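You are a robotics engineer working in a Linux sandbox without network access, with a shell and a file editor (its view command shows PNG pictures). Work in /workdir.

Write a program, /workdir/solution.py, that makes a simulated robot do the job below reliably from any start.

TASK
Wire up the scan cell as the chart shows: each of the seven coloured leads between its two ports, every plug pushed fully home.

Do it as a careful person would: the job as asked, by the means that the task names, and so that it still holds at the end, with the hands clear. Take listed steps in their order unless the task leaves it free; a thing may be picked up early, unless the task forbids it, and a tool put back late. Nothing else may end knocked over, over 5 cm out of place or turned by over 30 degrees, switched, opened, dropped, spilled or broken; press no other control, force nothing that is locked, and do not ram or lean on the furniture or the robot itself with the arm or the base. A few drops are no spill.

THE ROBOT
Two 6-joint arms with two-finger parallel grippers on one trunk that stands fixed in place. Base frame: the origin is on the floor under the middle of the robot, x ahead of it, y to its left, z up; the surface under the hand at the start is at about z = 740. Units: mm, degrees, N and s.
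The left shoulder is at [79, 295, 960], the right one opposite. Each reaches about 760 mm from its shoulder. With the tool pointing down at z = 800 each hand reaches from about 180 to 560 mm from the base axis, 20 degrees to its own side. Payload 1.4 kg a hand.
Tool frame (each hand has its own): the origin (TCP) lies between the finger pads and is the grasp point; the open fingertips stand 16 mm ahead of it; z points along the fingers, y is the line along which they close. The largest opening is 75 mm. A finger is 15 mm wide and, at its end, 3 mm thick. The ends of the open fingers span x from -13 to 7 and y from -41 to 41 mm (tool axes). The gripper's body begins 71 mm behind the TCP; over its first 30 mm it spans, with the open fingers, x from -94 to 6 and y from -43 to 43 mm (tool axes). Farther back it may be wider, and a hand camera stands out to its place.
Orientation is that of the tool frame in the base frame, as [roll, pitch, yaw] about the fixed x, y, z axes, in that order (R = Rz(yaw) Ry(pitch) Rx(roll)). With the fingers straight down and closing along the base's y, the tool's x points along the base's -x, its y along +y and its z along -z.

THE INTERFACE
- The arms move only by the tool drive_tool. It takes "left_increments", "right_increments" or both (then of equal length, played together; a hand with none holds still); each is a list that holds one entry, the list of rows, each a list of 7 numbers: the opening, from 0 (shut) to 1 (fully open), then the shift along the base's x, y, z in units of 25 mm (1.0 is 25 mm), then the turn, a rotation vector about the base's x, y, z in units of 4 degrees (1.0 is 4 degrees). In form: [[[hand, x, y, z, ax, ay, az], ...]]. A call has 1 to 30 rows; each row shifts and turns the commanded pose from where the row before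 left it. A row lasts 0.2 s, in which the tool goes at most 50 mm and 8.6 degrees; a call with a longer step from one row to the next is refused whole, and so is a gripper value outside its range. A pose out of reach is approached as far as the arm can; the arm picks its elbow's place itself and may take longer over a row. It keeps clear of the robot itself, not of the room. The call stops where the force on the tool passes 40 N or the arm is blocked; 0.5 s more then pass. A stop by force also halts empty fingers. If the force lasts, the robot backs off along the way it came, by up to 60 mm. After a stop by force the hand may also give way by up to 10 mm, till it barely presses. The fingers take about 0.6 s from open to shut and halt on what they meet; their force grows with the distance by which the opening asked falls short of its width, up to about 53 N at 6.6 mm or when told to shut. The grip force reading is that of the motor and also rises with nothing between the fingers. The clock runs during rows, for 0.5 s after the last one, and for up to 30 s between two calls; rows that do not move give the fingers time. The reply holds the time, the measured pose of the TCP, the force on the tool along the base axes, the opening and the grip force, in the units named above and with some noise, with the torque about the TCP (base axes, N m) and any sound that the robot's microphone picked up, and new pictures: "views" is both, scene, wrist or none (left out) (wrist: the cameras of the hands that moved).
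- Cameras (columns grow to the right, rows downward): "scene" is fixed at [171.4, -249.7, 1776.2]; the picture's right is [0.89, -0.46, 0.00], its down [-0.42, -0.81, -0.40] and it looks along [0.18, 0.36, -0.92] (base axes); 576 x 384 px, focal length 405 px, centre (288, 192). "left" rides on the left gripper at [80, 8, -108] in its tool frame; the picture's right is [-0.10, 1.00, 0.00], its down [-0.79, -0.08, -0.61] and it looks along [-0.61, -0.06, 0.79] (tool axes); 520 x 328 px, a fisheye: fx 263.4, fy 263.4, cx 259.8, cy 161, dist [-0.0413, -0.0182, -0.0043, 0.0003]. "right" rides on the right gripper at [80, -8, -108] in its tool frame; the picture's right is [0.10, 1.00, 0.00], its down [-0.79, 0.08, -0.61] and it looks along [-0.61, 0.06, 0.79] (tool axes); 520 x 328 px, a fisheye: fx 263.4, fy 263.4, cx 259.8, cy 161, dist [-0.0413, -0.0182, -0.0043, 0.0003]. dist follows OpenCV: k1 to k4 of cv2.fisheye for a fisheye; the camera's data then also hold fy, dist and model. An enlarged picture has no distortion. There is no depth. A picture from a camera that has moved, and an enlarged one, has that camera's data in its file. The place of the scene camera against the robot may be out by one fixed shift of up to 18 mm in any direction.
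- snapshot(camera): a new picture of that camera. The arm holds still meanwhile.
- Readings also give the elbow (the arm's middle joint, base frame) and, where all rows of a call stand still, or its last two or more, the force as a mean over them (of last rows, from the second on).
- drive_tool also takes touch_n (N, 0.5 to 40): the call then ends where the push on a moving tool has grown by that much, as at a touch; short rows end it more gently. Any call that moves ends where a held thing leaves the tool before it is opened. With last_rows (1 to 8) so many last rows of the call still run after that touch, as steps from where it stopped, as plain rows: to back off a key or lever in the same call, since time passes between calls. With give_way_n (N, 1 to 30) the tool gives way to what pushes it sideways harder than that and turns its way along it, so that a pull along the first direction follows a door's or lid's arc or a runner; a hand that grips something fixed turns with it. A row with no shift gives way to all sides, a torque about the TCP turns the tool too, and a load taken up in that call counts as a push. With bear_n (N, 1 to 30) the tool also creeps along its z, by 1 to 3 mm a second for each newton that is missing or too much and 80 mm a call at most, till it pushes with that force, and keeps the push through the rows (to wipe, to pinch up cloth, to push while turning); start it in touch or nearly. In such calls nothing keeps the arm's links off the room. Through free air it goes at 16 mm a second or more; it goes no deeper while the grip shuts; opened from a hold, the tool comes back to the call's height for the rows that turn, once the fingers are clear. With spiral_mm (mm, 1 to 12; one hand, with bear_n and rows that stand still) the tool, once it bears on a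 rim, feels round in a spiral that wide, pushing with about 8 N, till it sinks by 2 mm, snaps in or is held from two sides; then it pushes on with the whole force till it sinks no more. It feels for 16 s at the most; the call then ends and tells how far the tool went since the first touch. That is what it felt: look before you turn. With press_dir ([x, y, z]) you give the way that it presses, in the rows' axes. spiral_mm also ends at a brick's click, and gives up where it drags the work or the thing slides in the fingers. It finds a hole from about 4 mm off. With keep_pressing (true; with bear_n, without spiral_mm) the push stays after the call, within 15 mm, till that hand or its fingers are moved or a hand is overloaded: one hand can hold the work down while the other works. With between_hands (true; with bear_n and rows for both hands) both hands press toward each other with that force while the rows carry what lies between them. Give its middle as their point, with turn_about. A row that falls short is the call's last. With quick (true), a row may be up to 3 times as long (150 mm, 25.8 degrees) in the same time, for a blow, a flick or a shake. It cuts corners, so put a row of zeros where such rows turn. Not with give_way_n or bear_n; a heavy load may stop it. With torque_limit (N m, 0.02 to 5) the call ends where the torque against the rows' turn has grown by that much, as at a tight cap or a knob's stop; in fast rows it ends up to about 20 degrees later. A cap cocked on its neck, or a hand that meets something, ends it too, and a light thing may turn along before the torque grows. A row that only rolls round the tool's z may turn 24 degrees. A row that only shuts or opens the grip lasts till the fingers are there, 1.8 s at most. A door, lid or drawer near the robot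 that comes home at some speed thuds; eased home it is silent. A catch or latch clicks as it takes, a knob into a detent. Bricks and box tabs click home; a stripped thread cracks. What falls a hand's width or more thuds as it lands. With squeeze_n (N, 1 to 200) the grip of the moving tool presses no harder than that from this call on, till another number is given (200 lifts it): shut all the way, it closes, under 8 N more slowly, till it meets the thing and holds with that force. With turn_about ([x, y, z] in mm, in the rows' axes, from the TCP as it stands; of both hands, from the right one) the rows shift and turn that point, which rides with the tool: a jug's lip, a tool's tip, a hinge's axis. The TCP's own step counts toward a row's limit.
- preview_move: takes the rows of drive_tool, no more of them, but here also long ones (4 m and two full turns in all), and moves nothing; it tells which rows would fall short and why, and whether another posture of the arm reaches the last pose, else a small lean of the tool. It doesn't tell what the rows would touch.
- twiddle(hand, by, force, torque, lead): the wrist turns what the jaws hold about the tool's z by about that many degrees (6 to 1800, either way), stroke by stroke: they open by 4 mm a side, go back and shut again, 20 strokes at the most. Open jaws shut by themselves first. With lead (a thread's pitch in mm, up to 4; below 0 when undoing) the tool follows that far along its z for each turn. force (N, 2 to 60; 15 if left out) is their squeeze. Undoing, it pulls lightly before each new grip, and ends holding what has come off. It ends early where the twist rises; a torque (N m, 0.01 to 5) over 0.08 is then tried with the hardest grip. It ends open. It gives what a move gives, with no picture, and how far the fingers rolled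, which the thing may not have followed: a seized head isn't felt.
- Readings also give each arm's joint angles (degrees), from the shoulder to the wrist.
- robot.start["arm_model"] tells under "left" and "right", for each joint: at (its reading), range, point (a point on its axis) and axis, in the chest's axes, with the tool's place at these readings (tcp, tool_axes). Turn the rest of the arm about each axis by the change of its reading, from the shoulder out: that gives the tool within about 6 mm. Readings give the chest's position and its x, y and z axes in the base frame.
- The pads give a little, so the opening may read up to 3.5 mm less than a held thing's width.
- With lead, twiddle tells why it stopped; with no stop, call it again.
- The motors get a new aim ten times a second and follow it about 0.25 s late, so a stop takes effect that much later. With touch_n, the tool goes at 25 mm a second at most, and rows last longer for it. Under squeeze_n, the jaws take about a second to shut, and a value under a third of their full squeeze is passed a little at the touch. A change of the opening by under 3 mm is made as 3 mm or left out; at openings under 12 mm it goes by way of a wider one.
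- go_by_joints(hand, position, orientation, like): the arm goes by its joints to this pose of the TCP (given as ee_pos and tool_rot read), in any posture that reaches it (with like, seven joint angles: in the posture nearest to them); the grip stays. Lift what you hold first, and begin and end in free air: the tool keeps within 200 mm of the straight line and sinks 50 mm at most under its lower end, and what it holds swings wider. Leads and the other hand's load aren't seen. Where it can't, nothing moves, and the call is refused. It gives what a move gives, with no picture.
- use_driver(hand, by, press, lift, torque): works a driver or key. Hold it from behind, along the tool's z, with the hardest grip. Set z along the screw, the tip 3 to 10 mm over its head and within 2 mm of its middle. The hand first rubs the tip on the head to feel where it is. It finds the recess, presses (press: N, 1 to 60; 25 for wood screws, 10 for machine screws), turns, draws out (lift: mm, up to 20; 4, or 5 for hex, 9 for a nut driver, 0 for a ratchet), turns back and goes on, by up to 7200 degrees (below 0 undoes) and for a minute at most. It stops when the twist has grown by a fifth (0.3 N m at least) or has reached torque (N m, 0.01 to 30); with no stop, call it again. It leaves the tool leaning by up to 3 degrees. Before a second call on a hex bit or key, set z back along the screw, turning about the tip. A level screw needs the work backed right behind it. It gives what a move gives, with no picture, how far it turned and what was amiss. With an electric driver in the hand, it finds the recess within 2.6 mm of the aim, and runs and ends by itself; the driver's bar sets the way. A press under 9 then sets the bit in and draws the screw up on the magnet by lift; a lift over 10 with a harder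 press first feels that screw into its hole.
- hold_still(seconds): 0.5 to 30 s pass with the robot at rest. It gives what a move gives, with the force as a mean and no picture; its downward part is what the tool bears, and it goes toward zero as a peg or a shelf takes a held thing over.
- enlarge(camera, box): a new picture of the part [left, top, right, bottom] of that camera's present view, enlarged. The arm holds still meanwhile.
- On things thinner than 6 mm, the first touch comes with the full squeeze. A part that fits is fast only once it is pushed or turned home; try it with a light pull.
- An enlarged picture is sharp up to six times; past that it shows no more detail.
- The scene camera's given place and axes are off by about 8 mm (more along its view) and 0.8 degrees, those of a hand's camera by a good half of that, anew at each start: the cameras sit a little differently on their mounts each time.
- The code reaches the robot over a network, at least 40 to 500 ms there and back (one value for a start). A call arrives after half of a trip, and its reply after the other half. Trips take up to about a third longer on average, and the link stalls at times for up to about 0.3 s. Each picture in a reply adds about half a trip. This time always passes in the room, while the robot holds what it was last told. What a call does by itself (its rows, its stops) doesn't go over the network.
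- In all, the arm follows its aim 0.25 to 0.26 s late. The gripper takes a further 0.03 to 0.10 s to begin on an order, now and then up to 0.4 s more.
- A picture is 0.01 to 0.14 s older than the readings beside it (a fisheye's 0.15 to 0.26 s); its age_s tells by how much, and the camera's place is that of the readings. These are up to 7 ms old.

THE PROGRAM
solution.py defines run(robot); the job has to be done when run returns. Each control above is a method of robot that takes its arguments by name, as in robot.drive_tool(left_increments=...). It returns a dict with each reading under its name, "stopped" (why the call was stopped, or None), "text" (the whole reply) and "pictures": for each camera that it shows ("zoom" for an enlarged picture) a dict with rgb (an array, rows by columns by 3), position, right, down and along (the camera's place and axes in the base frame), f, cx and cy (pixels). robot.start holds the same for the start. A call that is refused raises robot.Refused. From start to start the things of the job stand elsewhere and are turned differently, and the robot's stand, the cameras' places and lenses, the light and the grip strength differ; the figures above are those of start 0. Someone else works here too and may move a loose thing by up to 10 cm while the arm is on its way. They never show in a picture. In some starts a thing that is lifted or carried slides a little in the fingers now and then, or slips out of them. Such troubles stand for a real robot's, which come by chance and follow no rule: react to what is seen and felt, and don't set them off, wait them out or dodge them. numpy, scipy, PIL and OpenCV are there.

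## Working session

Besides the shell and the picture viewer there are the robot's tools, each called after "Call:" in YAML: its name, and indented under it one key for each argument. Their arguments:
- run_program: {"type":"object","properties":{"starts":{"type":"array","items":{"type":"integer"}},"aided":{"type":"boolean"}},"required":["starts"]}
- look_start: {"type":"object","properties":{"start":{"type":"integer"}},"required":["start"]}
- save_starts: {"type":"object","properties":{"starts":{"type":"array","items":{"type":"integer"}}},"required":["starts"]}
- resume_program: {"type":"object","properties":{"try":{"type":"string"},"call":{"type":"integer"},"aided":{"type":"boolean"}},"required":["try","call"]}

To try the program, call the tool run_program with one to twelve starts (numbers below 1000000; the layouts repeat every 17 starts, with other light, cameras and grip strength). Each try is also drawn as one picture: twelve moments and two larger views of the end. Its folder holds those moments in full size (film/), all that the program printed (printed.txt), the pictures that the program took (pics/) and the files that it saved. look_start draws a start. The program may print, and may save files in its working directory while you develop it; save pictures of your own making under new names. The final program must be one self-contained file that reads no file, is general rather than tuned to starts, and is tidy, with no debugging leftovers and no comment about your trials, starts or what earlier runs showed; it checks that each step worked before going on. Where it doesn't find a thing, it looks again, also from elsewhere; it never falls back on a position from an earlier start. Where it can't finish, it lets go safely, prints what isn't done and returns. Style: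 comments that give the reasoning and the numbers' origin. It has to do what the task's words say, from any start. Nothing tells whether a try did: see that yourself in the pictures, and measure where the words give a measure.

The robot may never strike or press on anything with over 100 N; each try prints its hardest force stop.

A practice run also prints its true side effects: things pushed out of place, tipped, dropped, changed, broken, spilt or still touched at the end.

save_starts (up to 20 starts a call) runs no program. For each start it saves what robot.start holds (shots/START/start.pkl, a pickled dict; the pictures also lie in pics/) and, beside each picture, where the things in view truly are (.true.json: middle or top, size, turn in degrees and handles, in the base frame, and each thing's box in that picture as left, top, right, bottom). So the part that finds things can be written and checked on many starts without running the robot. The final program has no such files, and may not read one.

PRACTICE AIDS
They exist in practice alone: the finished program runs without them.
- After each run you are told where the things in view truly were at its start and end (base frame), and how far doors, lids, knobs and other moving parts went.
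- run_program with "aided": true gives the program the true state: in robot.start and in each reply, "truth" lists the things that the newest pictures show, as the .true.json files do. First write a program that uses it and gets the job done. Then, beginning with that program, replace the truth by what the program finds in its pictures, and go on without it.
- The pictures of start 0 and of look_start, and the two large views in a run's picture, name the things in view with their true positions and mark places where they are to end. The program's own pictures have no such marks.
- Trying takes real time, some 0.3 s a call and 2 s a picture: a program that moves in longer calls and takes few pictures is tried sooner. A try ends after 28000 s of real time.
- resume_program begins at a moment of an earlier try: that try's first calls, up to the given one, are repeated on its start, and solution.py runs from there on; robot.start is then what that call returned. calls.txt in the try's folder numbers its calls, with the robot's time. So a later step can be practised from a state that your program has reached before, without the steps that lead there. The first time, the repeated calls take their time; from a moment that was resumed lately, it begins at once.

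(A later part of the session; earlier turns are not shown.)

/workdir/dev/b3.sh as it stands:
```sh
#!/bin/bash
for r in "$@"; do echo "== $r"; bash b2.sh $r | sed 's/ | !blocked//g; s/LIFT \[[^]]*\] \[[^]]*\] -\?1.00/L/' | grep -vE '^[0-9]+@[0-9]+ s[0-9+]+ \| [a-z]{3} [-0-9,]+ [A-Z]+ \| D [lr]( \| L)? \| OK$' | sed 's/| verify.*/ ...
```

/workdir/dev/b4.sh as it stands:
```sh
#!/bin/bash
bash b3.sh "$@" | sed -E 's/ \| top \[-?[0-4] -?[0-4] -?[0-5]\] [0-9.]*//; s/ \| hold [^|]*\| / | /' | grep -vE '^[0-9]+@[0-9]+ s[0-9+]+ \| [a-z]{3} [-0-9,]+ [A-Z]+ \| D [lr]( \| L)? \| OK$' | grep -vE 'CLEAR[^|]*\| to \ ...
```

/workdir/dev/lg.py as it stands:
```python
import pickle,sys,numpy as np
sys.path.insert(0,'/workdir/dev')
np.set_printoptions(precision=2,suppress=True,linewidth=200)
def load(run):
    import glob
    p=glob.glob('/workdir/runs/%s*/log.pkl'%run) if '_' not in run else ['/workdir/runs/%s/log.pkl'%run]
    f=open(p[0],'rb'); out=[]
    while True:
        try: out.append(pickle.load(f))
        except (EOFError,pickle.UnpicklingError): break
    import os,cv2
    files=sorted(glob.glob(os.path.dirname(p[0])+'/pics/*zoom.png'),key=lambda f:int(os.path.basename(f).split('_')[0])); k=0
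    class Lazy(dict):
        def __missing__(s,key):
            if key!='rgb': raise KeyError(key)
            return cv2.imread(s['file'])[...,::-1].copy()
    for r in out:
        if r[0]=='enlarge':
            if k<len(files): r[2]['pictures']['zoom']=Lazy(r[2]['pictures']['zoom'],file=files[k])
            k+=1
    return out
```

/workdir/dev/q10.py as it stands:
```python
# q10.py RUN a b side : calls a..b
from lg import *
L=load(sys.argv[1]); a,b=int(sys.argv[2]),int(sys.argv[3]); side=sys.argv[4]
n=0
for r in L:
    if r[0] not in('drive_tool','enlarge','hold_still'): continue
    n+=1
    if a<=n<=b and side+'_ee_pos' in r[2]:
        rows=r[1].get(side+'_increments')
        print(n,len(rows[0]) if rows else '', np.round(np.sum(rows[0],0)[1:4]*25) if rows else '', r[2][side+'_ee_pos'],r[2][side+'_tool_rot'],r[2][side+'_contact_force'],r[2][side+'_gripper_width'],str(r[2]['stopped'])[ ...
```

View /workdir/tmp/a.png

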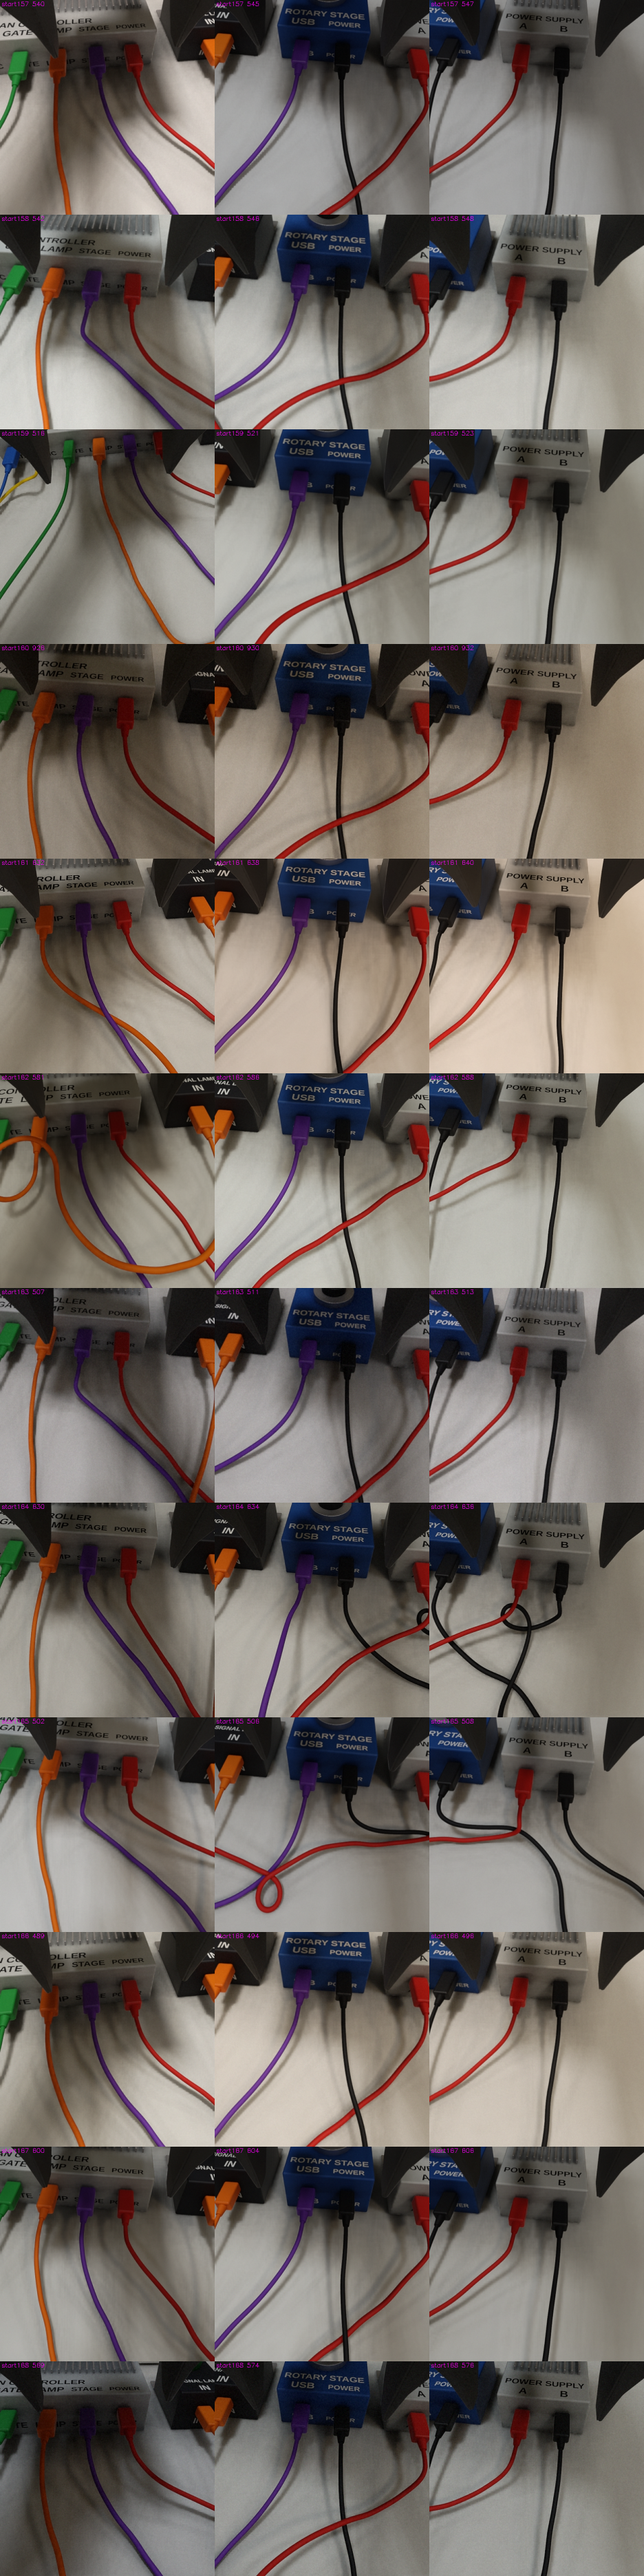

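```bash
cd /workdir/dev && bash b4.sh 034_start157 034_start158 034_start159 034_start160 034_start161 034_start162 034_start163 034_start164 034_start165 034_start166 034_start167 034_start168
```

```text
== 034_start157
1@38 s0+14 | CLEAR blu -140,204,8  | to [-170 284 25] | TOW l 1.60 [-191 198 0] [-45 30 0]
3@76 s1+13 | yel -131,-120,-42 LSS | D l | held 0.85 [5 -0 -0 0 -1 -0] 1.00 | OK
6@141 s3+11 | blu -145,181,-53 SCD | D l | snag 0.07 0.35 | pick False 25.80
7@161 s3+11 | blu -160,196,-62 SCD | D l | TOW l 0.40 [-177 228 0] [60 15 0]
19@440 s14+0 | AGAIN blue 14.70 [-2 -1 1]
20@473 s14+0 | cpu 119.80
== 034_start158
4@98 s2+12 | yel -48,-175,-1 LSS | RELAY right 32 0 [-110 -100 0]
17@412 s14+0 | AGAIN orange 15.00 [-0 -1 6]
18@446 s14+0 | AGAIN red 14.80 [-5 -0 2]
19@478 s14+0 | cpu 105.51
== 034_start159
6@152 s5+9 | pur -135,-367,-65 RSU | D r | held 0.99 [-0 0 1 -0 6 0] 1.00 | OK
10@249 s9+5 | red -116,-189,-84 PSA | RELAY left 32 0 [-110 -190 0]
14@342 s12+2 | gre -112,260,1 SCG | D l | pick True 12.00 | L | OK
15@370 s13+1 | gre -130,194,159 LGO | RELAY left 32 180 [-110 220 80] | inspect 0.44 [-5 -1 17 106 -19 20] | pick False 32.00
16@385 s13+1 | gre -140,211,64 LGO | D l | SQUARED 44.06 12.20 | pick True 11.80 | OK
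17@411 s14+0 | AGAIN yellow 15.00 [-3 -0 1] | AGAIN red 14.80 [-5 -1 6]
18@453 s14+0 | cpu 98.99
== 034_start160
2@51 s0+14 | yel -102,-113,-32 SCS | D l | MISSED | OK
3@83 s1+13 | yel -128,-145,-54 LSS | D l | held 0.97 [5 -0 1 -0 -4 -0] 1.00 | OK
14@351 s11+3 | gre -179,242,91 LGO | RELAY left 10 0 [-110 230 0]
16@389 s12+1
17@399 s12+2 | blu -157,142,24 SCD | D l | L | !thud thud force on 54 N
18@417 s12+1
19@427 s12+1
20@433 s12+1 | blu -134,240,119 LSD | RELAY left 32 180 [-170 220 80]
21@451 s12+1
22@461 s12+1
23@467 s12+1 | blu -166,221,92 LSD | RELAY left 10 0 [-170 220 0]
24@484 s12+2 | blu -8,154,9 SCD | D l | TOW l 4.26 [-82 136 4] [-90 0 0]
26@523 s13+1 | blu -94,150,-54 SCD | D l | pick True 12.20 | ASIDE [30 45 0] -52.00
27@542 s13+1 | blu -73,113,-47 SCD | D l | pick True 12.20 | ASIDE [15 45 0] 52.00
28@561 s13+1 | blu -61,116,-39 SCD | D l | pick True 12.00 | ASIDE [15 45 0] -52.00
29@579 s13+1 | blu -91,114,-45 SCD | D l | pick True 12.20 | ASIDE [15 45 0] 52.00
30@599 s13+1 | RESTART | blu -15,331,0 LSD | D l | !pop | L | OK
31@629 s13+1 | blu -79,216,-20 SCD | D l | pick True 12.20 | ASIDE [30 45 0] -52.00
32@649 s13+1 | blu -55,116,-37 SCD | D l | pick True 12.20 | ASIDE [30 45 0] 52.00
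33@668 s13+1 | blu -74,146,-12 SCD | D l | pick True 12.00 | ASIDE [30 45 0] -52.00
34@687 s13+1 | blu -66,126,-31 SCD | D l | pick True 12.20 | ASIDE [30 30 0] 52.00
35@706 s13+1 | RESTART | blu -15,331,0 SCD | D l | !pop | L | OK
36@737 s13+1 | blu -141,259,135 LSD | RELAY left 32 180 [-110 240 80]
37@755 s13+1 | blu -119,237,104 LSD | RELAY left 10 0 [-90 320 0] | hold 32 -24 5.70 2.83 0 32
39@795 s14+0 | AGAIN yellow 15.10 [-2 -0 0] | AGAIN yellow 14.80 [-6 3 2] | AGAIN orange 14.80 [-2 1 7]
40@850 s14+0 | cpu 216.84
== 034_start161
9@223 s7+7 | ora -215,-108,-120 SLI | RELAY left 32 0 [-190 -110 0]
10@241 s7+7 | ora -176,-123,-70 SLI | RELAY left 32 0 [-190 -130 0]
11@260 s7+7 | ora -179,-141,-62 SLI | D r | TOW r 3.06 [-190 -83 0] [-15 45 0]
12@273 s7+7 | ora -179,-100,-70 SLI | RELAY left 32 0 [-170 -100 0]
13@292 s7+7 | RESTART | ora -15,-20,0 SCL | D l | !pop | L | OK
14@319 s7+7 | ora -165,-98,-120 SLI | RELAY left 32 0 [-150 -90 0]
18@408 s10+4 | pur -175,-340,27 SCS | D r | !thud | OK
19@432 s11+2
20@442 s11+2
22@471 s12+1
23@481 s12+1
24@487 s12+1 | bla -156,-270,10 RSP | D r | pick True 11.90 | L | OK
26@535 s14+0 | AGAIN black 14.80 [-2 0 2]
27@567 s14+0 | cpu 152.82
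== 034_start162
0@16 s0+14 | CLEAR ora -103,79,20  | to [-90 -41 -8] | pick True 15.20
5@124 s3+11 | yel -127,58,-56 SCS | D l | MISSED | OK
6@156 s4+10 | pur -117,-348,2 SCS | RELAY right 32 0 [-110 -180 0]
8@197 s5+9 | pur -134,-352,-56 RSU | D r | pick True 15.20 | OK
11@262 s8+6 | gre -90,458,27 LGO | D l | pick True 15.20 | L | OK
13@313 s10+4 | red -143,-63,-28 PSA | D r | pick False 25.50
16@384 s12+2 | ora -125,-17,79 SLI | D r | pick True 15.20 | L | OK
17@414 s13+1 | ora -146,-94,8 SCL | D l | pick True 11.80 | OK
18@437 s14+0 | AGAIN red 14.80 [-1 -1 8] | AGAIN red 14.80 [-3 0 1]
19@478 s14+0 | AGAIN orange 12.20 [-5 0 11]
20@512 s14+0 | cpu 122.28
== 034_start163
11@279 s10+4 | ora -44,40,-3 SCL | D r | TOW l 4.37 [-110 62 0] [-60 90 0]
14@343 s12+2 | gre -72,410,46 LGO | D l | pick False 32.00
15@355 s12+2 | gre -76,408,43 LGO | D l | inspect 0.48 [5 2 6 0 0 3] | L | OK
17@402 s14+0 | AGAIN green 14.80 [-4 -0 1] | AGAIN black 14.70 [-3 -0 3]
18@444 s14+0 | cpu 102.18
== 034_start164
9@219 s7+7 | bla -216,-154,111 PSB | D r | pick True 12.00 | !pop | OK
10@243 s7+7 | pur -9,-464,-42 RSU | TOW r 6.80 [-73 -371 23] [-60 105 0]
11@256 s7+7 | pur -36,-402,-21 RSU | TOW r 3.20 [-91 -363 23] [-45 120 0]
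15@343 s10+4 | ora -114,78,-62 SLI | RELAY left 32 0 [-130 40 0] | pick False 29.00
16@354 s10+4 | ora -114,78,-60 SLI | RELAY left 32 0 [-130 40 0] | hold 26 32 5.60 0.00 0 26
21@474 s14+0 | AGAIN yellow 15.00 [-3 -1 8] | !pop | AGAIN black 15.00 [-0 0 -0]
22@533 s13+1 | pur -23,-64,1 SCS | D r | held 1.16 [-1 -0 0 -0 -5 0] 1.00 | OK
23@560 s14+0 | cpu 111.39
== 034_start165
2@53 s1+13 | blu -143,149,-33 SCD | D l | MISSED | OK
12@297 s10+4 | ora -126,45,21 SLI | D r | pick True 15.20 | L | OK
16@394 s14+0 | AGAIN orange 15.20 [-4 1 9] | AGAIN black 14.90 [-2 0 2]
17@436 s14+0 | cpu 83.29
== 034_start166
14@326 s12+2 | gre -137,358,66 LGO | D l | L | held 0.88 [4 0 -6 0 -2 0] 1.00 | OK
15@355 s13+1 | gre -134,67,-88 SCG | D l | MISSED | OK
16@386 s14+0 | AGAIN orange 14.70 [-3 -0 7] | AGAIN red 14.70 [-2 0 1]
17@427 s14+0 | cpu 110.86
== 034_start167
8@188 s5+9 | yel -130,65,138 LSS | RELAY left 32 180 [-150 40 40]
9@206 s5+9 | yel -144,53,75 LSS | RELAY right 32 0 [-150 50 0]
10@226 s5+9 | yel -149,67,16 LSS | D l | !force on 40 N | OK
19@446 s14+0 | AGAIN yellow 14.90 [-2 -1 1] | AGAIN black 14.60 [-1 0 1] | AGAIN black 14.60 [-2 0 2]
20@502 s14+0 | AGAIN yellow 15.10 [-1 -1 6]
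21@535 s14+0 | cpu 105.72
== 034_start168
3@71 s0+14 | yel -123,-118,0 SCS | D l | MISSED | OK
4@103 s1+13 | yel -124,-144,-48 LSS | D l | !out of reach | OK
11@259 s8+6 | ora -82,92,-9 SCL | D l | L | OK | !out of reach
15@360 s12+2 | gre -174,238,-38 SCG | D l | snag 0.40 0.31 | pick False 25.70
16@380 s12+2 | gre -176,236,-35 SCG | D l | TOW l 2.55 [-225 271 0] [-30 45 0]
19@445 s14+0 | AGAIN blue 14.90 [-5 -0 1] | AGAIN yellow 14.90 [-5 -0 1] | AGAIN yellow 14.90 [-5 1 1]
20@503 s14+0 | cpu 97.32
```

```bash
cd /workdir/dev; python3 q10.py 034_start160 399 418 left; grep -n -A22 "CHOSE blue" ../runs/034_start160/out.txt | sed -n 1,40p
```

```text
400   [278.0, 189.3, 1023.8] [-175.6, -1.6, 179.6] [0.1, -0.4, -0.3] 25.7 None
401 10 [  97.  -65. -198.] [374.1, 123.9, 826.3] [179.3, 31.3, -157.9] [-1.4, 1.2, 2.0] 25.7 None
403 5 [ 25.  11. -48.] [396.6, 136.0, 779.0] [179.1, 31.9, -156.1] [-0.9, -1.1, 1.3] 31.7 None
404 3 [  3.  -1. -16.] [399.4, 134.2, 762.2] [179.6, 32.5, -156.4] [-0.3, 0.4, 2.0] 31.7 None
405 2 [-8. -2. -2.] [394.7, 131.7, 760.3] [179.4, 32.6, -157.0] [0.6, -0.5, 1.8] 31.7 None
406 2 [0. 0. 0.] [396.0, 131.9, 760.3] [179.4, 32.7, -156.8] [-0.9, 0.7, 1.8] 15.6 None
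407 2 [0. 0. 0.] [396.1, 132.0, 760.3] [179.4, 32.7, -156.8] [-1.3, -0.1, 1.4] 14.8 None
408 8 [32. 14. 42.] [427.6, 147.8, 799.3] [179.1, 32.9, -156.5] [0.2, -0.2, -2.6] 14.8 None
410 23 [-84. -15. 303.] [371.8, 131.8, 941.2] [-175.4, 54.4, -170.0] [1.5, -1.6, 0.6] 5.7 stopped in row 12 (left hand): the force on the tool passed its limit at 54 N (the readings are from after the stop); the commanded pose is now the me
411 2 [0. 0. 0.] [378.2, 135.8, 930.1] [-176.0, 52.9, -168.5] [-2.7, 1.4, -0.1] 26.0 None
412 10 [-103.   86.  125.] [278.4, 218.9, 1057.2] [179.8, 14.6, 180.0] [-1.7, -0.4, -3.0] 26.0 None
413   [278.1, 218.9, 1057.2] [179.8, 14.6, 180.0] [-1.2, 0.7, -1.2] 26.0 None
418 7 [  0. -28. -34.] [279.4, 191.5, 1022.2] [-175.7, -1.2, 179.0] [-3.0, 0.3, -1.4] 26.0 None
393:399 CHOSE blue [-156.6  141.9    0.0    0.0    0.0   23.5] ('SCAN CONTROLLER', 'DATA')
394-399 DIRECT left 32 0 True
395-402      row left 0.81 0.81 1074 tip moved [ 0.4  0.8 -0.3] [ 0.2 -0.0  0.1]
396-402    inspect 0.63 [ 0.9  0.7  7.1 -0.0 -0.1  1.2]
397-402    hold 32 8 1.27 0.00 0 32
398-403    leg [-2.7  0.6  0.9 -0.1  0.3  0.6] [-0.9 -1.1  1.3]
399-404    leg [ 0.2 -1.2 -0.7 -0.3 -0.4 -0.0] [-0.3  0.4  2.0]
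400-405    leg [ 2.8 -0.4 -0.1 -0.1 -0.5 -0.5] [ 0.6 -0.5  1.8]
401-406    gentle 15.60
402-409    snag 0.88 0.00
403-409    pick True 14.80
404-409    LIFT [-213.6  137.8    2.7] [-130.0  320.0] -1.00
405-410    ! heard: thud, thud | stopped in row 12 (left hand): the force on the tool passed its limit at 54 N (the readings are from after the stop); the commanded pose is now the measured one
406-410    top [ 1.5 -1.6  0.6] 5.70
407-414      row left 0.53 0.53 2699 tip moved [ 0.3 -0.1 -0.0] [ 0.0 -0.0 -0.0]
408-415      row left 0.86 0.86 911 tip moved [-0.1  0.1  0.1] [ 0.0 -0.0  0.0]
409-416      row right 0.59 0.59 2694 tip moved [-0.4 -0.1  0.0] [ 0.1  0.1 -0.2]
410-417      row right 0.81 0.81 829 tip moved [-0.1  0.0  0.1] [-0.0 -0.0 -0.0]
411-417 SURVEY 12 blu(-133,240,119;8)
412-424      row left 0.49 0.49 1748 tip moved [ 0.1  0.5 -0.1] [ 0.2 -0.0  0.0]
413-425      row left 0 0.00 0 tip moved [0.0 0.0 0.0] [-0.0 -0.0 -0.0]
414-426      row right 0.62 0.62 1507 tip moved [ 0.6 -0.4 -0.5] [-0.1 -0.1  0.1]
415-427      row right 0 0.00 0 tip moved [0.0 0.0 0.0] [-0.0  0.0 -0.0]
--
423:433 CHOSE blue [-133.9  240.1    0.0    0.0    0.0  119.1] ('LINE SENSOR', 'DATA')
424-433 RELAY left 32 180 [-170.0  220.0   80.0]
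425-435      row left 0.62 0.62 525 tip moved [1.1 1.1 0.3] [ 0.0 -0.2  0.2]
426-435    inspect 0.78 [ 0.1 -0.1  6.4 -0.5 -0.3  0.0]
427-435    hold 32 0 0.49 0.03 0 32
428-436    leg [ 0.4 -0.1 -0.6  0.1  0.4 -0.8] [-0.2  1.2  1.5]
429-437    leg [-0.2  0.3 -0.9  0.0 -0.1 -0.4] [-1.8 -0.6  1.2]
430-438    gentle 15.60
431-441    snag 0.05 0.00
432-441    pick True 15.10
433-448      row left 0.53 0.53 2699 tip moved [0.0 0.0 0.1] [-0.1  0.0  0.1]
434-449      row left 0.86 0.86 921 tip moved [-0.1  0.1  0.1] [ 0.0 -0.0  0.0]
435-450      row right 0.59 0.59 2752 tip moved [-0.2 -0.7  0.0] [-0.1  0.0 -0.2]
436-451      row right 0.83 0.83 860 tip moved [-0.1  0.0  0.1] [-0.0 -0.0 -0.0]
437-451 SURVEY 12 blu(-165,221,91;9)
438-458      row left 0.50 0.50 1831 tip moved [-0.0 -0.0 -0.3] [ 0.1 -0.0 -0.2]
```

```bash
cd /workdir/dev && python3 top.py 2 0.6 034_start160:17,18,26,27,28,31; ls -la ../tmp/a.png
```

```text
-rw-r--r-- 1 agent agent 1239754 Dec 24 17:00 ../tmp/a.png
```

View /workdir/tmp/a.png

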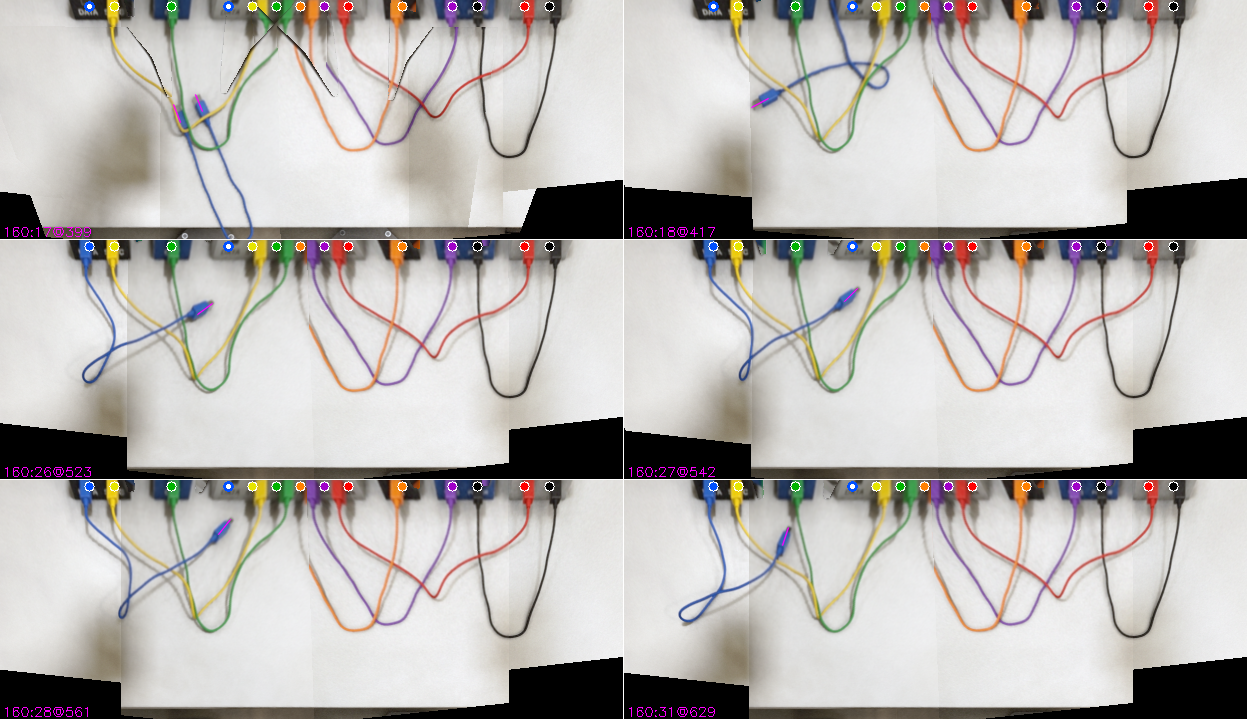

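```bash
cd /workdir && cat src/10_head.py src/20_shapes.py
```

```text
"""Wire up the scan cell: seven coloured leads, fourteen plugs.

The arms' readings are degrees off, while a port leaves about 1.5 mm of play.
So everything is measured with the hand cameras, by fitting the known shapes
of the devices, the plugs and the fingers to the edges in a picture.

Each round looks at the whole table anew and then deals with one plug, so a
plug that was moved, has slipped or was torn out is simply found again. At the
end every plug's depth is measured, and any that stands out is pushed again.

Places are given in the cell frame: origin on the table under the middle of
the controller's front, x into the devices, y to the left, z up. A plug's
frame lies in the middle of its body, with x toward its nose. Poses are 4 x 4
matrices; units are mm, degrees and N.
"""
from collections import Counter
from copy import copy
from functools import lru_cache
from itertools import combinations, permutations, product
from typing import NamedTuple

import cv2
import numpy as np
from scipy import fft
from scipy.linalg import block_diag
from scipy.spatial.transform import Rotation


# ---------------------------------------------------------------- the parts
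# Sizes were measured by fitting these shapes to close-ups from many sides.

class Device(NamedTuple):
    y: float             # middle of its front, along the row
    width: float
    pitch: float         # between its ports
    name_height: float   # of the letters on its top
    light: bool          # grey with black print, not dark with white print
    ports: tuple         # from left to right, as labelled


DEVICES = {
    "LINE SENSOR": Device(310, 94.5, 42, 8.64, False, ("DATA", "SYNC")),
    "LIGHT GATE": Device(195, 59.3, 0, 6.21, False, ("OUT",)),
    "SCAN CONTROLLER": Device(0, 254.8, 40, 8.02, True,
                              ("DATA", "SYNC", "GATE", "LAMP", "STAGE", "POWER")),
    "SIGNAL LAMP": Device(-190, 59.3, 0, 5.38, False, ("IN",)),
    "ROTARY STAGE": Device(-295, 94.5, 42, 7.58, False, ("USB", "POWER")),
    "POWER SUPPLY": Device(-415, 94.5, 42, 7.31, True, ("A", "B")),
}
DEVICE_HEIGHT, DEVICE_DEPTH, DEVICE_ROUNDING = 55.7, 74, 2.2
PORT_HEIGHT = 31.5
TABLE_ENDS = (-635, 535)
PORT_Y = {(name, label): d.y + d.pitch * ((len(d.ports) - 1) / 2 - i)
          for name, d in DEVICES.items() for i, label in enumerate(d.ports)}


class Connector(NamedTuple):
    nose: float          # length of the plug's metal part
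    rim: tuple           # outer width and height of the port's bright rim
    keyed: bool          # flat, so that it fits in one attitude only


RJ45 = Connector(13, (14.7, 10.8), True)
USB = Connector(9, (14.9, 7.4), True)
JACK = Connector(14, (6.1, 6.1), False)
BARREL = Connector(10, (8.15, 8.15), False)


class Lead(NamedTuple):
    hue: float           # as an angle from red; black has none
    saturation: float    # the least that it shows, in deep shade or a blurred picture
    connector: Connector
    ports: tuple


# The rows of the chart "SCAN CELL WIRING".
LEADS = {
    "blue": Lead(220, 0.22, RJ45, (("SCAN CONTROLLER", "DATA"), ("LINE SENSOR", "DATA"))),
    "yellow": Lead(50, 0.3, JACK, (("SCAN CONTROLLER", "SYNC"), ("LINE SENSOR", "SYNC"))),
    "green": Lead(128, 0.16, JACK, (("SCAN CONTROLLER", "GATE"), ("LIGHT GATE", "OUT"))),
    "orange": Lead(20, 0.28, JACK, (("SCAN CONTROLLER", "LAMP"), ("SIGNAL LAMP", "IN"))),
    "purple": Lead(270, 0.14, USB, (("SCAN CONTROLLER", "STAGE"), ("ROTARY STAGE", "USB"))),
    "red": Lead(1, 0.28, BARREL, (("SCAN CONTROLLER", "POWER"), ("POWER SUPPLY", "A"))),
    "black": Lead(None, 0, BARREL, (("ROTARY STAGE", "POWER"), ("POWER SUPPLY", "B"))),
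}
PORT_COLOUR = {port: colour for colour, lead in LEADS.items() for port in lead.ports}

BODY = np.array([15, 8, 6.5])   # half the length, width and height of any plug's body
BOOT = 11                       # length of the cone between body and cable
FULL_OPENING = 75
TIP = np.array([5.5, 0, 16])    # tool frame: the fingertips' corner nearest the camera


# ----------------------------------------------------------------- geometry

inv = np.linalg.inv
norm = np.linalg.norm


def pose(rotation, place):
    result = np.eye(4)
    result[:3, :3], result[:3, 3] = rotation, place
    return result


def shift(x=0.0, y=0.0, z=0.0):
    return pose(np.eye(3), (x, y, z))


def turn(x=0.0, y=0.0, z=0.0):
    """The turn by a rotation vector."""
    return pose(cv2.Rodrigues(np.radians(np.array([x, y, z], float)))[0], (0, 0, 0))


def twist(six):
    """The pose with this shift (first three) and rotation vector (last three)."""
    return shift(*six[:3]) @ turn(*six[3:])


def untwist(T):
    return np.r_[T[:3, 3], Rotation.from_matrix(T[:3, :3]).as_rotvec(degrees=True)]


def between(a, b):
    """The shift and the rotation vector, along fixed axes, from pose a to pose b."""
    return np.r_[(b - a)[:3, 3], untwist(b @ inv(a))[3:]]


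def moved(T, way):
    """The inverse of between: the pose that lies this way from T."""
    return pose((turn(*way[3:]) @ T)[:3, :3], T[:3, 3] + way[:3])


def hinge(point, axis, angle):
    rotation = cv2.Rodrigues(axis * np.radians(angle))[0]
    return pose(rotation, point - rotation @ point)


def apply(T, points):
    return np.asarray(points, float) @ T[:3, :3].T + T[:3, 3]


def unit(v):
    return v / np.maximum(norm(v, axis=-1, keepdims=True), 1e-9)


def heading(T):
    return np.degrees(np.arctan2(T[1, 0], T[0, 0]))


def flat(T):
    """The frame on the table under T, with its heading."""
    return shift(*T[:2, 3]) @ turn(z=heading(T))


def roll(T):
    """How far T is turned about its x from lying flat, either way up."""
    return (np.degrees(np.arctan2(T[2, 1], T[2, 2])) + 90) % 180 - 90


def hand_pose(tip, yaw, lean):
    """The tool with its fingertips at tip, pointing down and, by lean, ahead."""
    return shift(*tip) @ turn(z=yaw) @ turn(y=180 - lean) @ shift(*-TIP)


def port_range(colour):
    """The y of a lead's right port and of its left one."""
    return sorted(PORT_Y[port] for port in LEADS[colour].ports)


def port_side(port):
    """1 for the left one of a lead's ports, and -1 for the right one."""
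    return np.sign(PORT_Y[port] - np.mean(port_range(PORT_COLOUR[port])))


def home_pose(port):
    """Where a plug is when its body meets the device's front."""
    return shift(-BODY[0], PORT_Y[port], PORT_HEIGHT)


# ------------------------------------------------------------------- shapes
# A shape is a table of edge points, one in a row: place (3), direction of
# the edge (3), way to its brighter side (3; zero where unknown).

def edges(points, along, bright):
    ones = np.ones((len(points), 3))
    return np.c_[points, along * ones, bright * ones]


def grid(xs, ys, zs):
    return np.stack(np.meshgrid(xs, ys, zs, indexing="ij"), -1).reshape(-1, 3).astype(float)


def arc(cx, cy, rx, ry, start, end):
    a = np.radians(np.linspace(start, end, 24))
    return list(zip(cx + rx * np.cos(a), cy + ry * np.sin(a)))


def stem(x):
    return [(x, -9), (x, 109)]


# The labels' bold sans-serif capitals, 100 high: advance and pen strokes.
GLYPHS = {
    " ": (40, []),
    "A": (105, [[(12, -6), (52.5, 106), (93, -6)], [(30, 33), (75, 33)]]),
    "B": (105, [stem(20), [(20, 92), *arc(58, 72, 24, 20, 90, -90), (20, 52),
                           *arc(60, 30, 28, 22, 90, -90), (20, 8)]]),
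    "C": (105, [arc(56, 50, 39.5, 43.3, 35, 325)]),
    "D": (105, [stem(20), [(20, 92), *arc(48, 50, 40.5, 42, 90, -90), (20, 8)]]),
    "E": (97, [stem(20), [(20, 92), (80, 92)], [(20, 50.6), (76, 50.6)], [(20, 8), (83, 8)]]),
    "G": (113, [[*arc(57, 50, 40.5, 43.3, 38, 305), (94, 20), (94, 44.6), (69, 44.6)]]),
    "H": (105, [stem(20), stem(85), [(20, 51.5), (85, 51.5)]]),
    "I": (40, [stem(20)]),
    "L": (89, [stem(20), [(20, 8), (76, 8)]]),
    "M": (121, [stem(19.5), stem(101.5), [(24, 106), (60.5, -4), (97, 106)]]),
    "N": (105, [stem(19.5), stem(85.5), [(20, 104), (85, -4)]]),
    "O": (113, [arc(56.5, 50, 40, 43.3, 0, 360)]),
    "P": (97, [stem(20), [(20, 92), *arc(55, 67.6, 26.5, 24.4, 90, -90), (20, 43.2)]]),
    "R": (105, [stem(20), [(20, 92), *arc(60, 69, 26.5, 23, 90, -90), (20, 46)],
                [(62, 44), (94, -6)]]),
    "S": (97, [[*arc(48.5, 72, 30, 21.5, 15, 255), *arc(48, 28.5, 33, 22, 75, -165)]]),
    "T": (89, [stem(44.4), [(10, 92), (79, 92)]]),
    "U": (105, [[(19, 109), *arc(52.3, 37, 33.3, 30.4, 180, 360), (85.6, 109)]]),
    "W": (137, [[(9, 106), (38.5, -4), (68.6, 104), (99, -4), (128, 106)]]),
    "Y": (97, [[(10, 106), (48.5, 44), (87, 106)], [(48.5, 44), (48.5, -9)]]),
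}
KERNING = {"AT": -11, "TA": -11, "LY": -13, "RY": -5, "L ": -3, "Y ": -3}


def typeset(text):
    """The text in ink, 100 px high in a margin of 20, with its foot in row 20."""
    x, strokes = 0, []
    for i, letter in enumerate(text):
        advance, lines = GLYPHS[letter]
        strokes += [np.round((np.array(line) + (x + 20, 20)) * 8).astype(np.int32)
                    for line in lines]
        x += advance + KERNING.get(text[i:i + 2], 0)
    ink = np.zeros((141, x + 41), np.uint8)
    cv2.polylines(ink, strokes, False, 255, 1, shift=3)
    ink = cv2.dilate(ink, cv2.getStructuringElement(cv2.MORPH_ELLIPSE, (21, 17)))
    ink[:20] = ink[121:] = 0
    return ink


def print_edges(text, middle, up, height, contrast):
    """The outline of a printed text; contrast is 1 for light ink, -1 for dark."""
    ink = typeset(text)
    axes = np.array([(0, -1, 0), up], float)
    parts = []
    for contour in cv2.findContours(ink, cv2.RETR_LIST, cv2.CHAIN_APPROX_NONE)[0]:
        c = contour[:, 0] - (np.array(ink.shape[::-1]) - 1) / 2
        ahead, behind = unit(np.roll(c, -6, 0) - c), unit(c - np.roll(c, 6, 0))
        keep = (np.sum(ahead * behind, 1) > 0.9) & (np.arange(len(c)) % 20 == 10)   # no corners
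        along = unit(ahead + behind)[keep]
        parts.append(edges(middle + c[keep] @ axes * height / 100, along @ axes,
                           contrast * (along[:, ::-1] * (1, -1)) @ axes))
    return np.vstack(parts)


def box_outline(half, rounding, eye, spacing):
    """The silhouette of a rounded box about the origin, as seen from eye."""
    core = np.asarray(half) - rounding
    parts = []
    for axis, along in enumerate(np.eye(3)):
        for signs in ((-1, -1), (-1, 1), (1, -1), (1, 1)):
            out = np.insert(signs, axis, 0)
            if np.sum((eye - out * core) * out > 0) == 1:   # one of its two faces shows
                count = int(2 * core[axis] / spacing)
                points = out * core + np.linspace(-1, 1, count)[:, None] * along * core
                normal = unit(np.cross(along, points - eye))
                normal *= np.sign(normal @ out)[:, None]
                parts.append(edges(points + rounding * normal, along, normal))
    return np.vstack(parts)


@lru_cache(None)
def device_markings(name):
    """A device's port rims and labels: those on its front, and those on its top."""
    device = DEVICES[name]
    contrast = -1 if device.light else 1
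    off_centre = 0.23   # all print lies this much to the left
    front = []
    top = [print_edges(name, (22.5, device.y + off_centre, DEVICE_HEIGHT), (1, 0, 0),
                       device.name_height, contrast)]
    for label in device.ports:
        y = PORT_Y[name, label]
        height = {"POWER": 5.97, "STAGE": 6.82}.get(label, 8.05)   # long words are set smaller
        front.append(print_edges(label, (0, y + off_centre, 14.8), (0, 0, 1), height, contrast))
        top.append(print_edges(label, (9, y + off_centre, DEVICE_HEIGHT), (1, 0, 0),
                               height, contrast))
        connector = LEADS[PORT_COLOUR[name, label]].connector
        if connector.keyed:
            out = np.repeat([(0, 1, 0), (0, 0, 1), (0, -1, 0), (0, 0, -1)], 6, 0)
            ring = out + out[:, [0, 2, 1]] * np.tile(np.linspace(-0.7, 0.7, 6), 4)[:, None]
        else:
            ring = out = np.c_[np.zeros(24), arc(0, 0, 1, 1, 0, 345)]
        # On grey the 0.95 mm rim does not show, but the darker hole in it does.
        half = np.r_[0, connector.rim] / 2 - 0.95 * device.light
        front.append(edges((0, y, PORT_HEIGHT) + ring * half, np.cross(out, (1, 0, 0)),
                           -contrast * out))
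    return np.vstack(front), np.vstack(top)


def row_shape(eye):
    """The six devices as seen from eye."""
    parts = []
    for name, device in DEVICES.items():
        half = np.array([DEVICE_DEPTH, device.width, DEVICE_HEIGHT]) / 2
        middle = np.array([half[0], device.y, half[2]])
        box = box_outline(half, DEVICE_ROUNDING, eye - middle, 1.5)
        box[:, :3] += middle
        if device.light:
            box[:, 6:9] = 0   # may be lighter or darker than the table
        # Farther back, flanges, fins and fittings break the outline.
        parts.append(box[(box[:, 0] < 4) | ((box[:, 0] < 40) & (box[:, 2] > half[2]))])
        front, top = device_markings(name)
        parts.append(front)
        if eye[2] - DEVICE_HEIGHT > 0.25 * abs(eye[0]):   # at a flatter view the top smears
            parts.append(top)
    return np.vstack(parts)


def plug_shape(eye, inset=0.18):
    """A plug's body and boot as seen from eye. The nose mirrors its surroundings,
    so it has no edges to rely on. The body's rounded edges fade out early, by inset."""
    body = box_outline(BODY - inset, 1.8, eye, 0.8)
    ray = unit(body[:, :3] - eye)
    nearest = body[:, :3] - ray * (np.sum(body[:, 1:3] * ray[:, 1:], 1)
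                                   / np.sum(ray[:, 1:] ** 2, 1))[:, None]
    hidden = np.interp(nearest[:, 0], (-28, -15, -12), (3.5, 5, 0))   # radius of cable and boot
    parts = [body[norm(nearest[:, 1:], axis=1) > hidden]]
    across = unit(np.cross((1, 0, 0), eye))
    part = np.linspace(0.1, 0.9, 10)[:, None]
    for out in (across, -across):
        points = (BODY[0] + part * BOOT) * np.array([-1, 0, 0]) + out * (4.7 - 1.7 * part)
        ray = unit(points - eye)
        cuts = np.sort([(s * (BODY + 0.5) - points) / (ray + 1e-9) for s in (-1, 1)], 0)
        beside_body = cuts[0].max(1) > cuts[1].min(1)
        parts.append(edges(points[beside_body], unit(points[1] - points[0]), out))
    return np.vstack(parts)


# Points in a plug's frame: round all of it, round its nose, at its body's corners,
# inside what has the lead's colour, and on the first of its cable.
PLUG_HULL = np.vstack([grid((-16, 16), (-9, 9), (-7.5, 7.5)), grid((-30, 27), (-4, 4), (-3, 3))])
NOSE_HULL = grid((14, 31), (-8, 8), (-7, 5))
PLUG_CORNERS = grid(*np.outer(BODY - 0.6, (-1, 1)))
PLUG_CORE = np.vstack([grid(range(-12, 13, 4), (-5, 0, 5), 0), grid(range(-28, -15, 2), 0, 0)])
PLUG_TAIL = grid(range(-34, -21, 2), 0, 0)

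# A finger's outline as its camera sees it, from the front edge of the pad round
# the tip to the outer ridge: tool frame, with y counted outward from the pad.
FINGER = np.array([(-26, 0, -11), (-16.5, 0, 2), (-5.5, 0, 15.5), (5.5, 0, 16),
                   (5.5, 2.4, 16), (5.2, 6.7, -11), (8.4, 23.5, -52.7)])


def open_fingers_shape(_eye):
    parts = []
    for side in (1, -1):
        line = (FINGER + (0, FULL_OPENING / 2, 0)) * (1, side, 1)
        outward = [(-1, 0, 1), (-1, 0, 1), (0, 0, 1), (0, 0, 1), (0, side, 0), (0, side, 0)]
        for a, b, out in zip(line, line[1:], outward):
            parts.append(edges(np.linspace(a, b, 22)[3:-3], unit(b - a), np.array(out)))
    return np.vstack(parts)


def hand_hulls(opening):
    """Convex point sets, in the tool frame, that cover the hand in its own camera."""
    root = np.array([(15, 20, -67), (12, 0, -67), (-66, 0, -67), (-10, 34, -67), (8, 0, -11)])
    hulls = [(piece + (0, opening / 2, 0)) * (1, side, 1) for side in (1, -1)
             for piece in (np.vstack([FINGER[:6], root[4:]]), np.vstack([FINGER[[0, 5, 6]], root]))]
    return hulls + [grid((-94, 15), range(-60, 61, 20), (-66, -130))]


@lru_cache(None)
def hand_surface(opening):
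    """Points all over the fingers, the gripper's body and the camera, in the tool frame."""
    z = np.r_[16:-12:-3, -16:-70:-6]
    front = np.interp(z, (-70, -13, 2, 16), (-67, -27.5, -16.5, -5.5))
    ridge = np.interp(z, FINGER[:3:-1, 2], FINGER[:3:-1, 1])
    finger = np.vstack([np.c_[front + part * (TIP[0] - front), opening / 2 + y, z]
                        for part in (0, 0.5, 1) for y in (0 * z, 2.4 + part * (ridge - 2.4))])
    return np.vstack([finger, finger * (1, -1, 1), grid((-94, -44, 6), (-45, 45), (-71, -110)),
                      grid((40, 70, 105), (-30, 0, 30), (-90, -130))])
```

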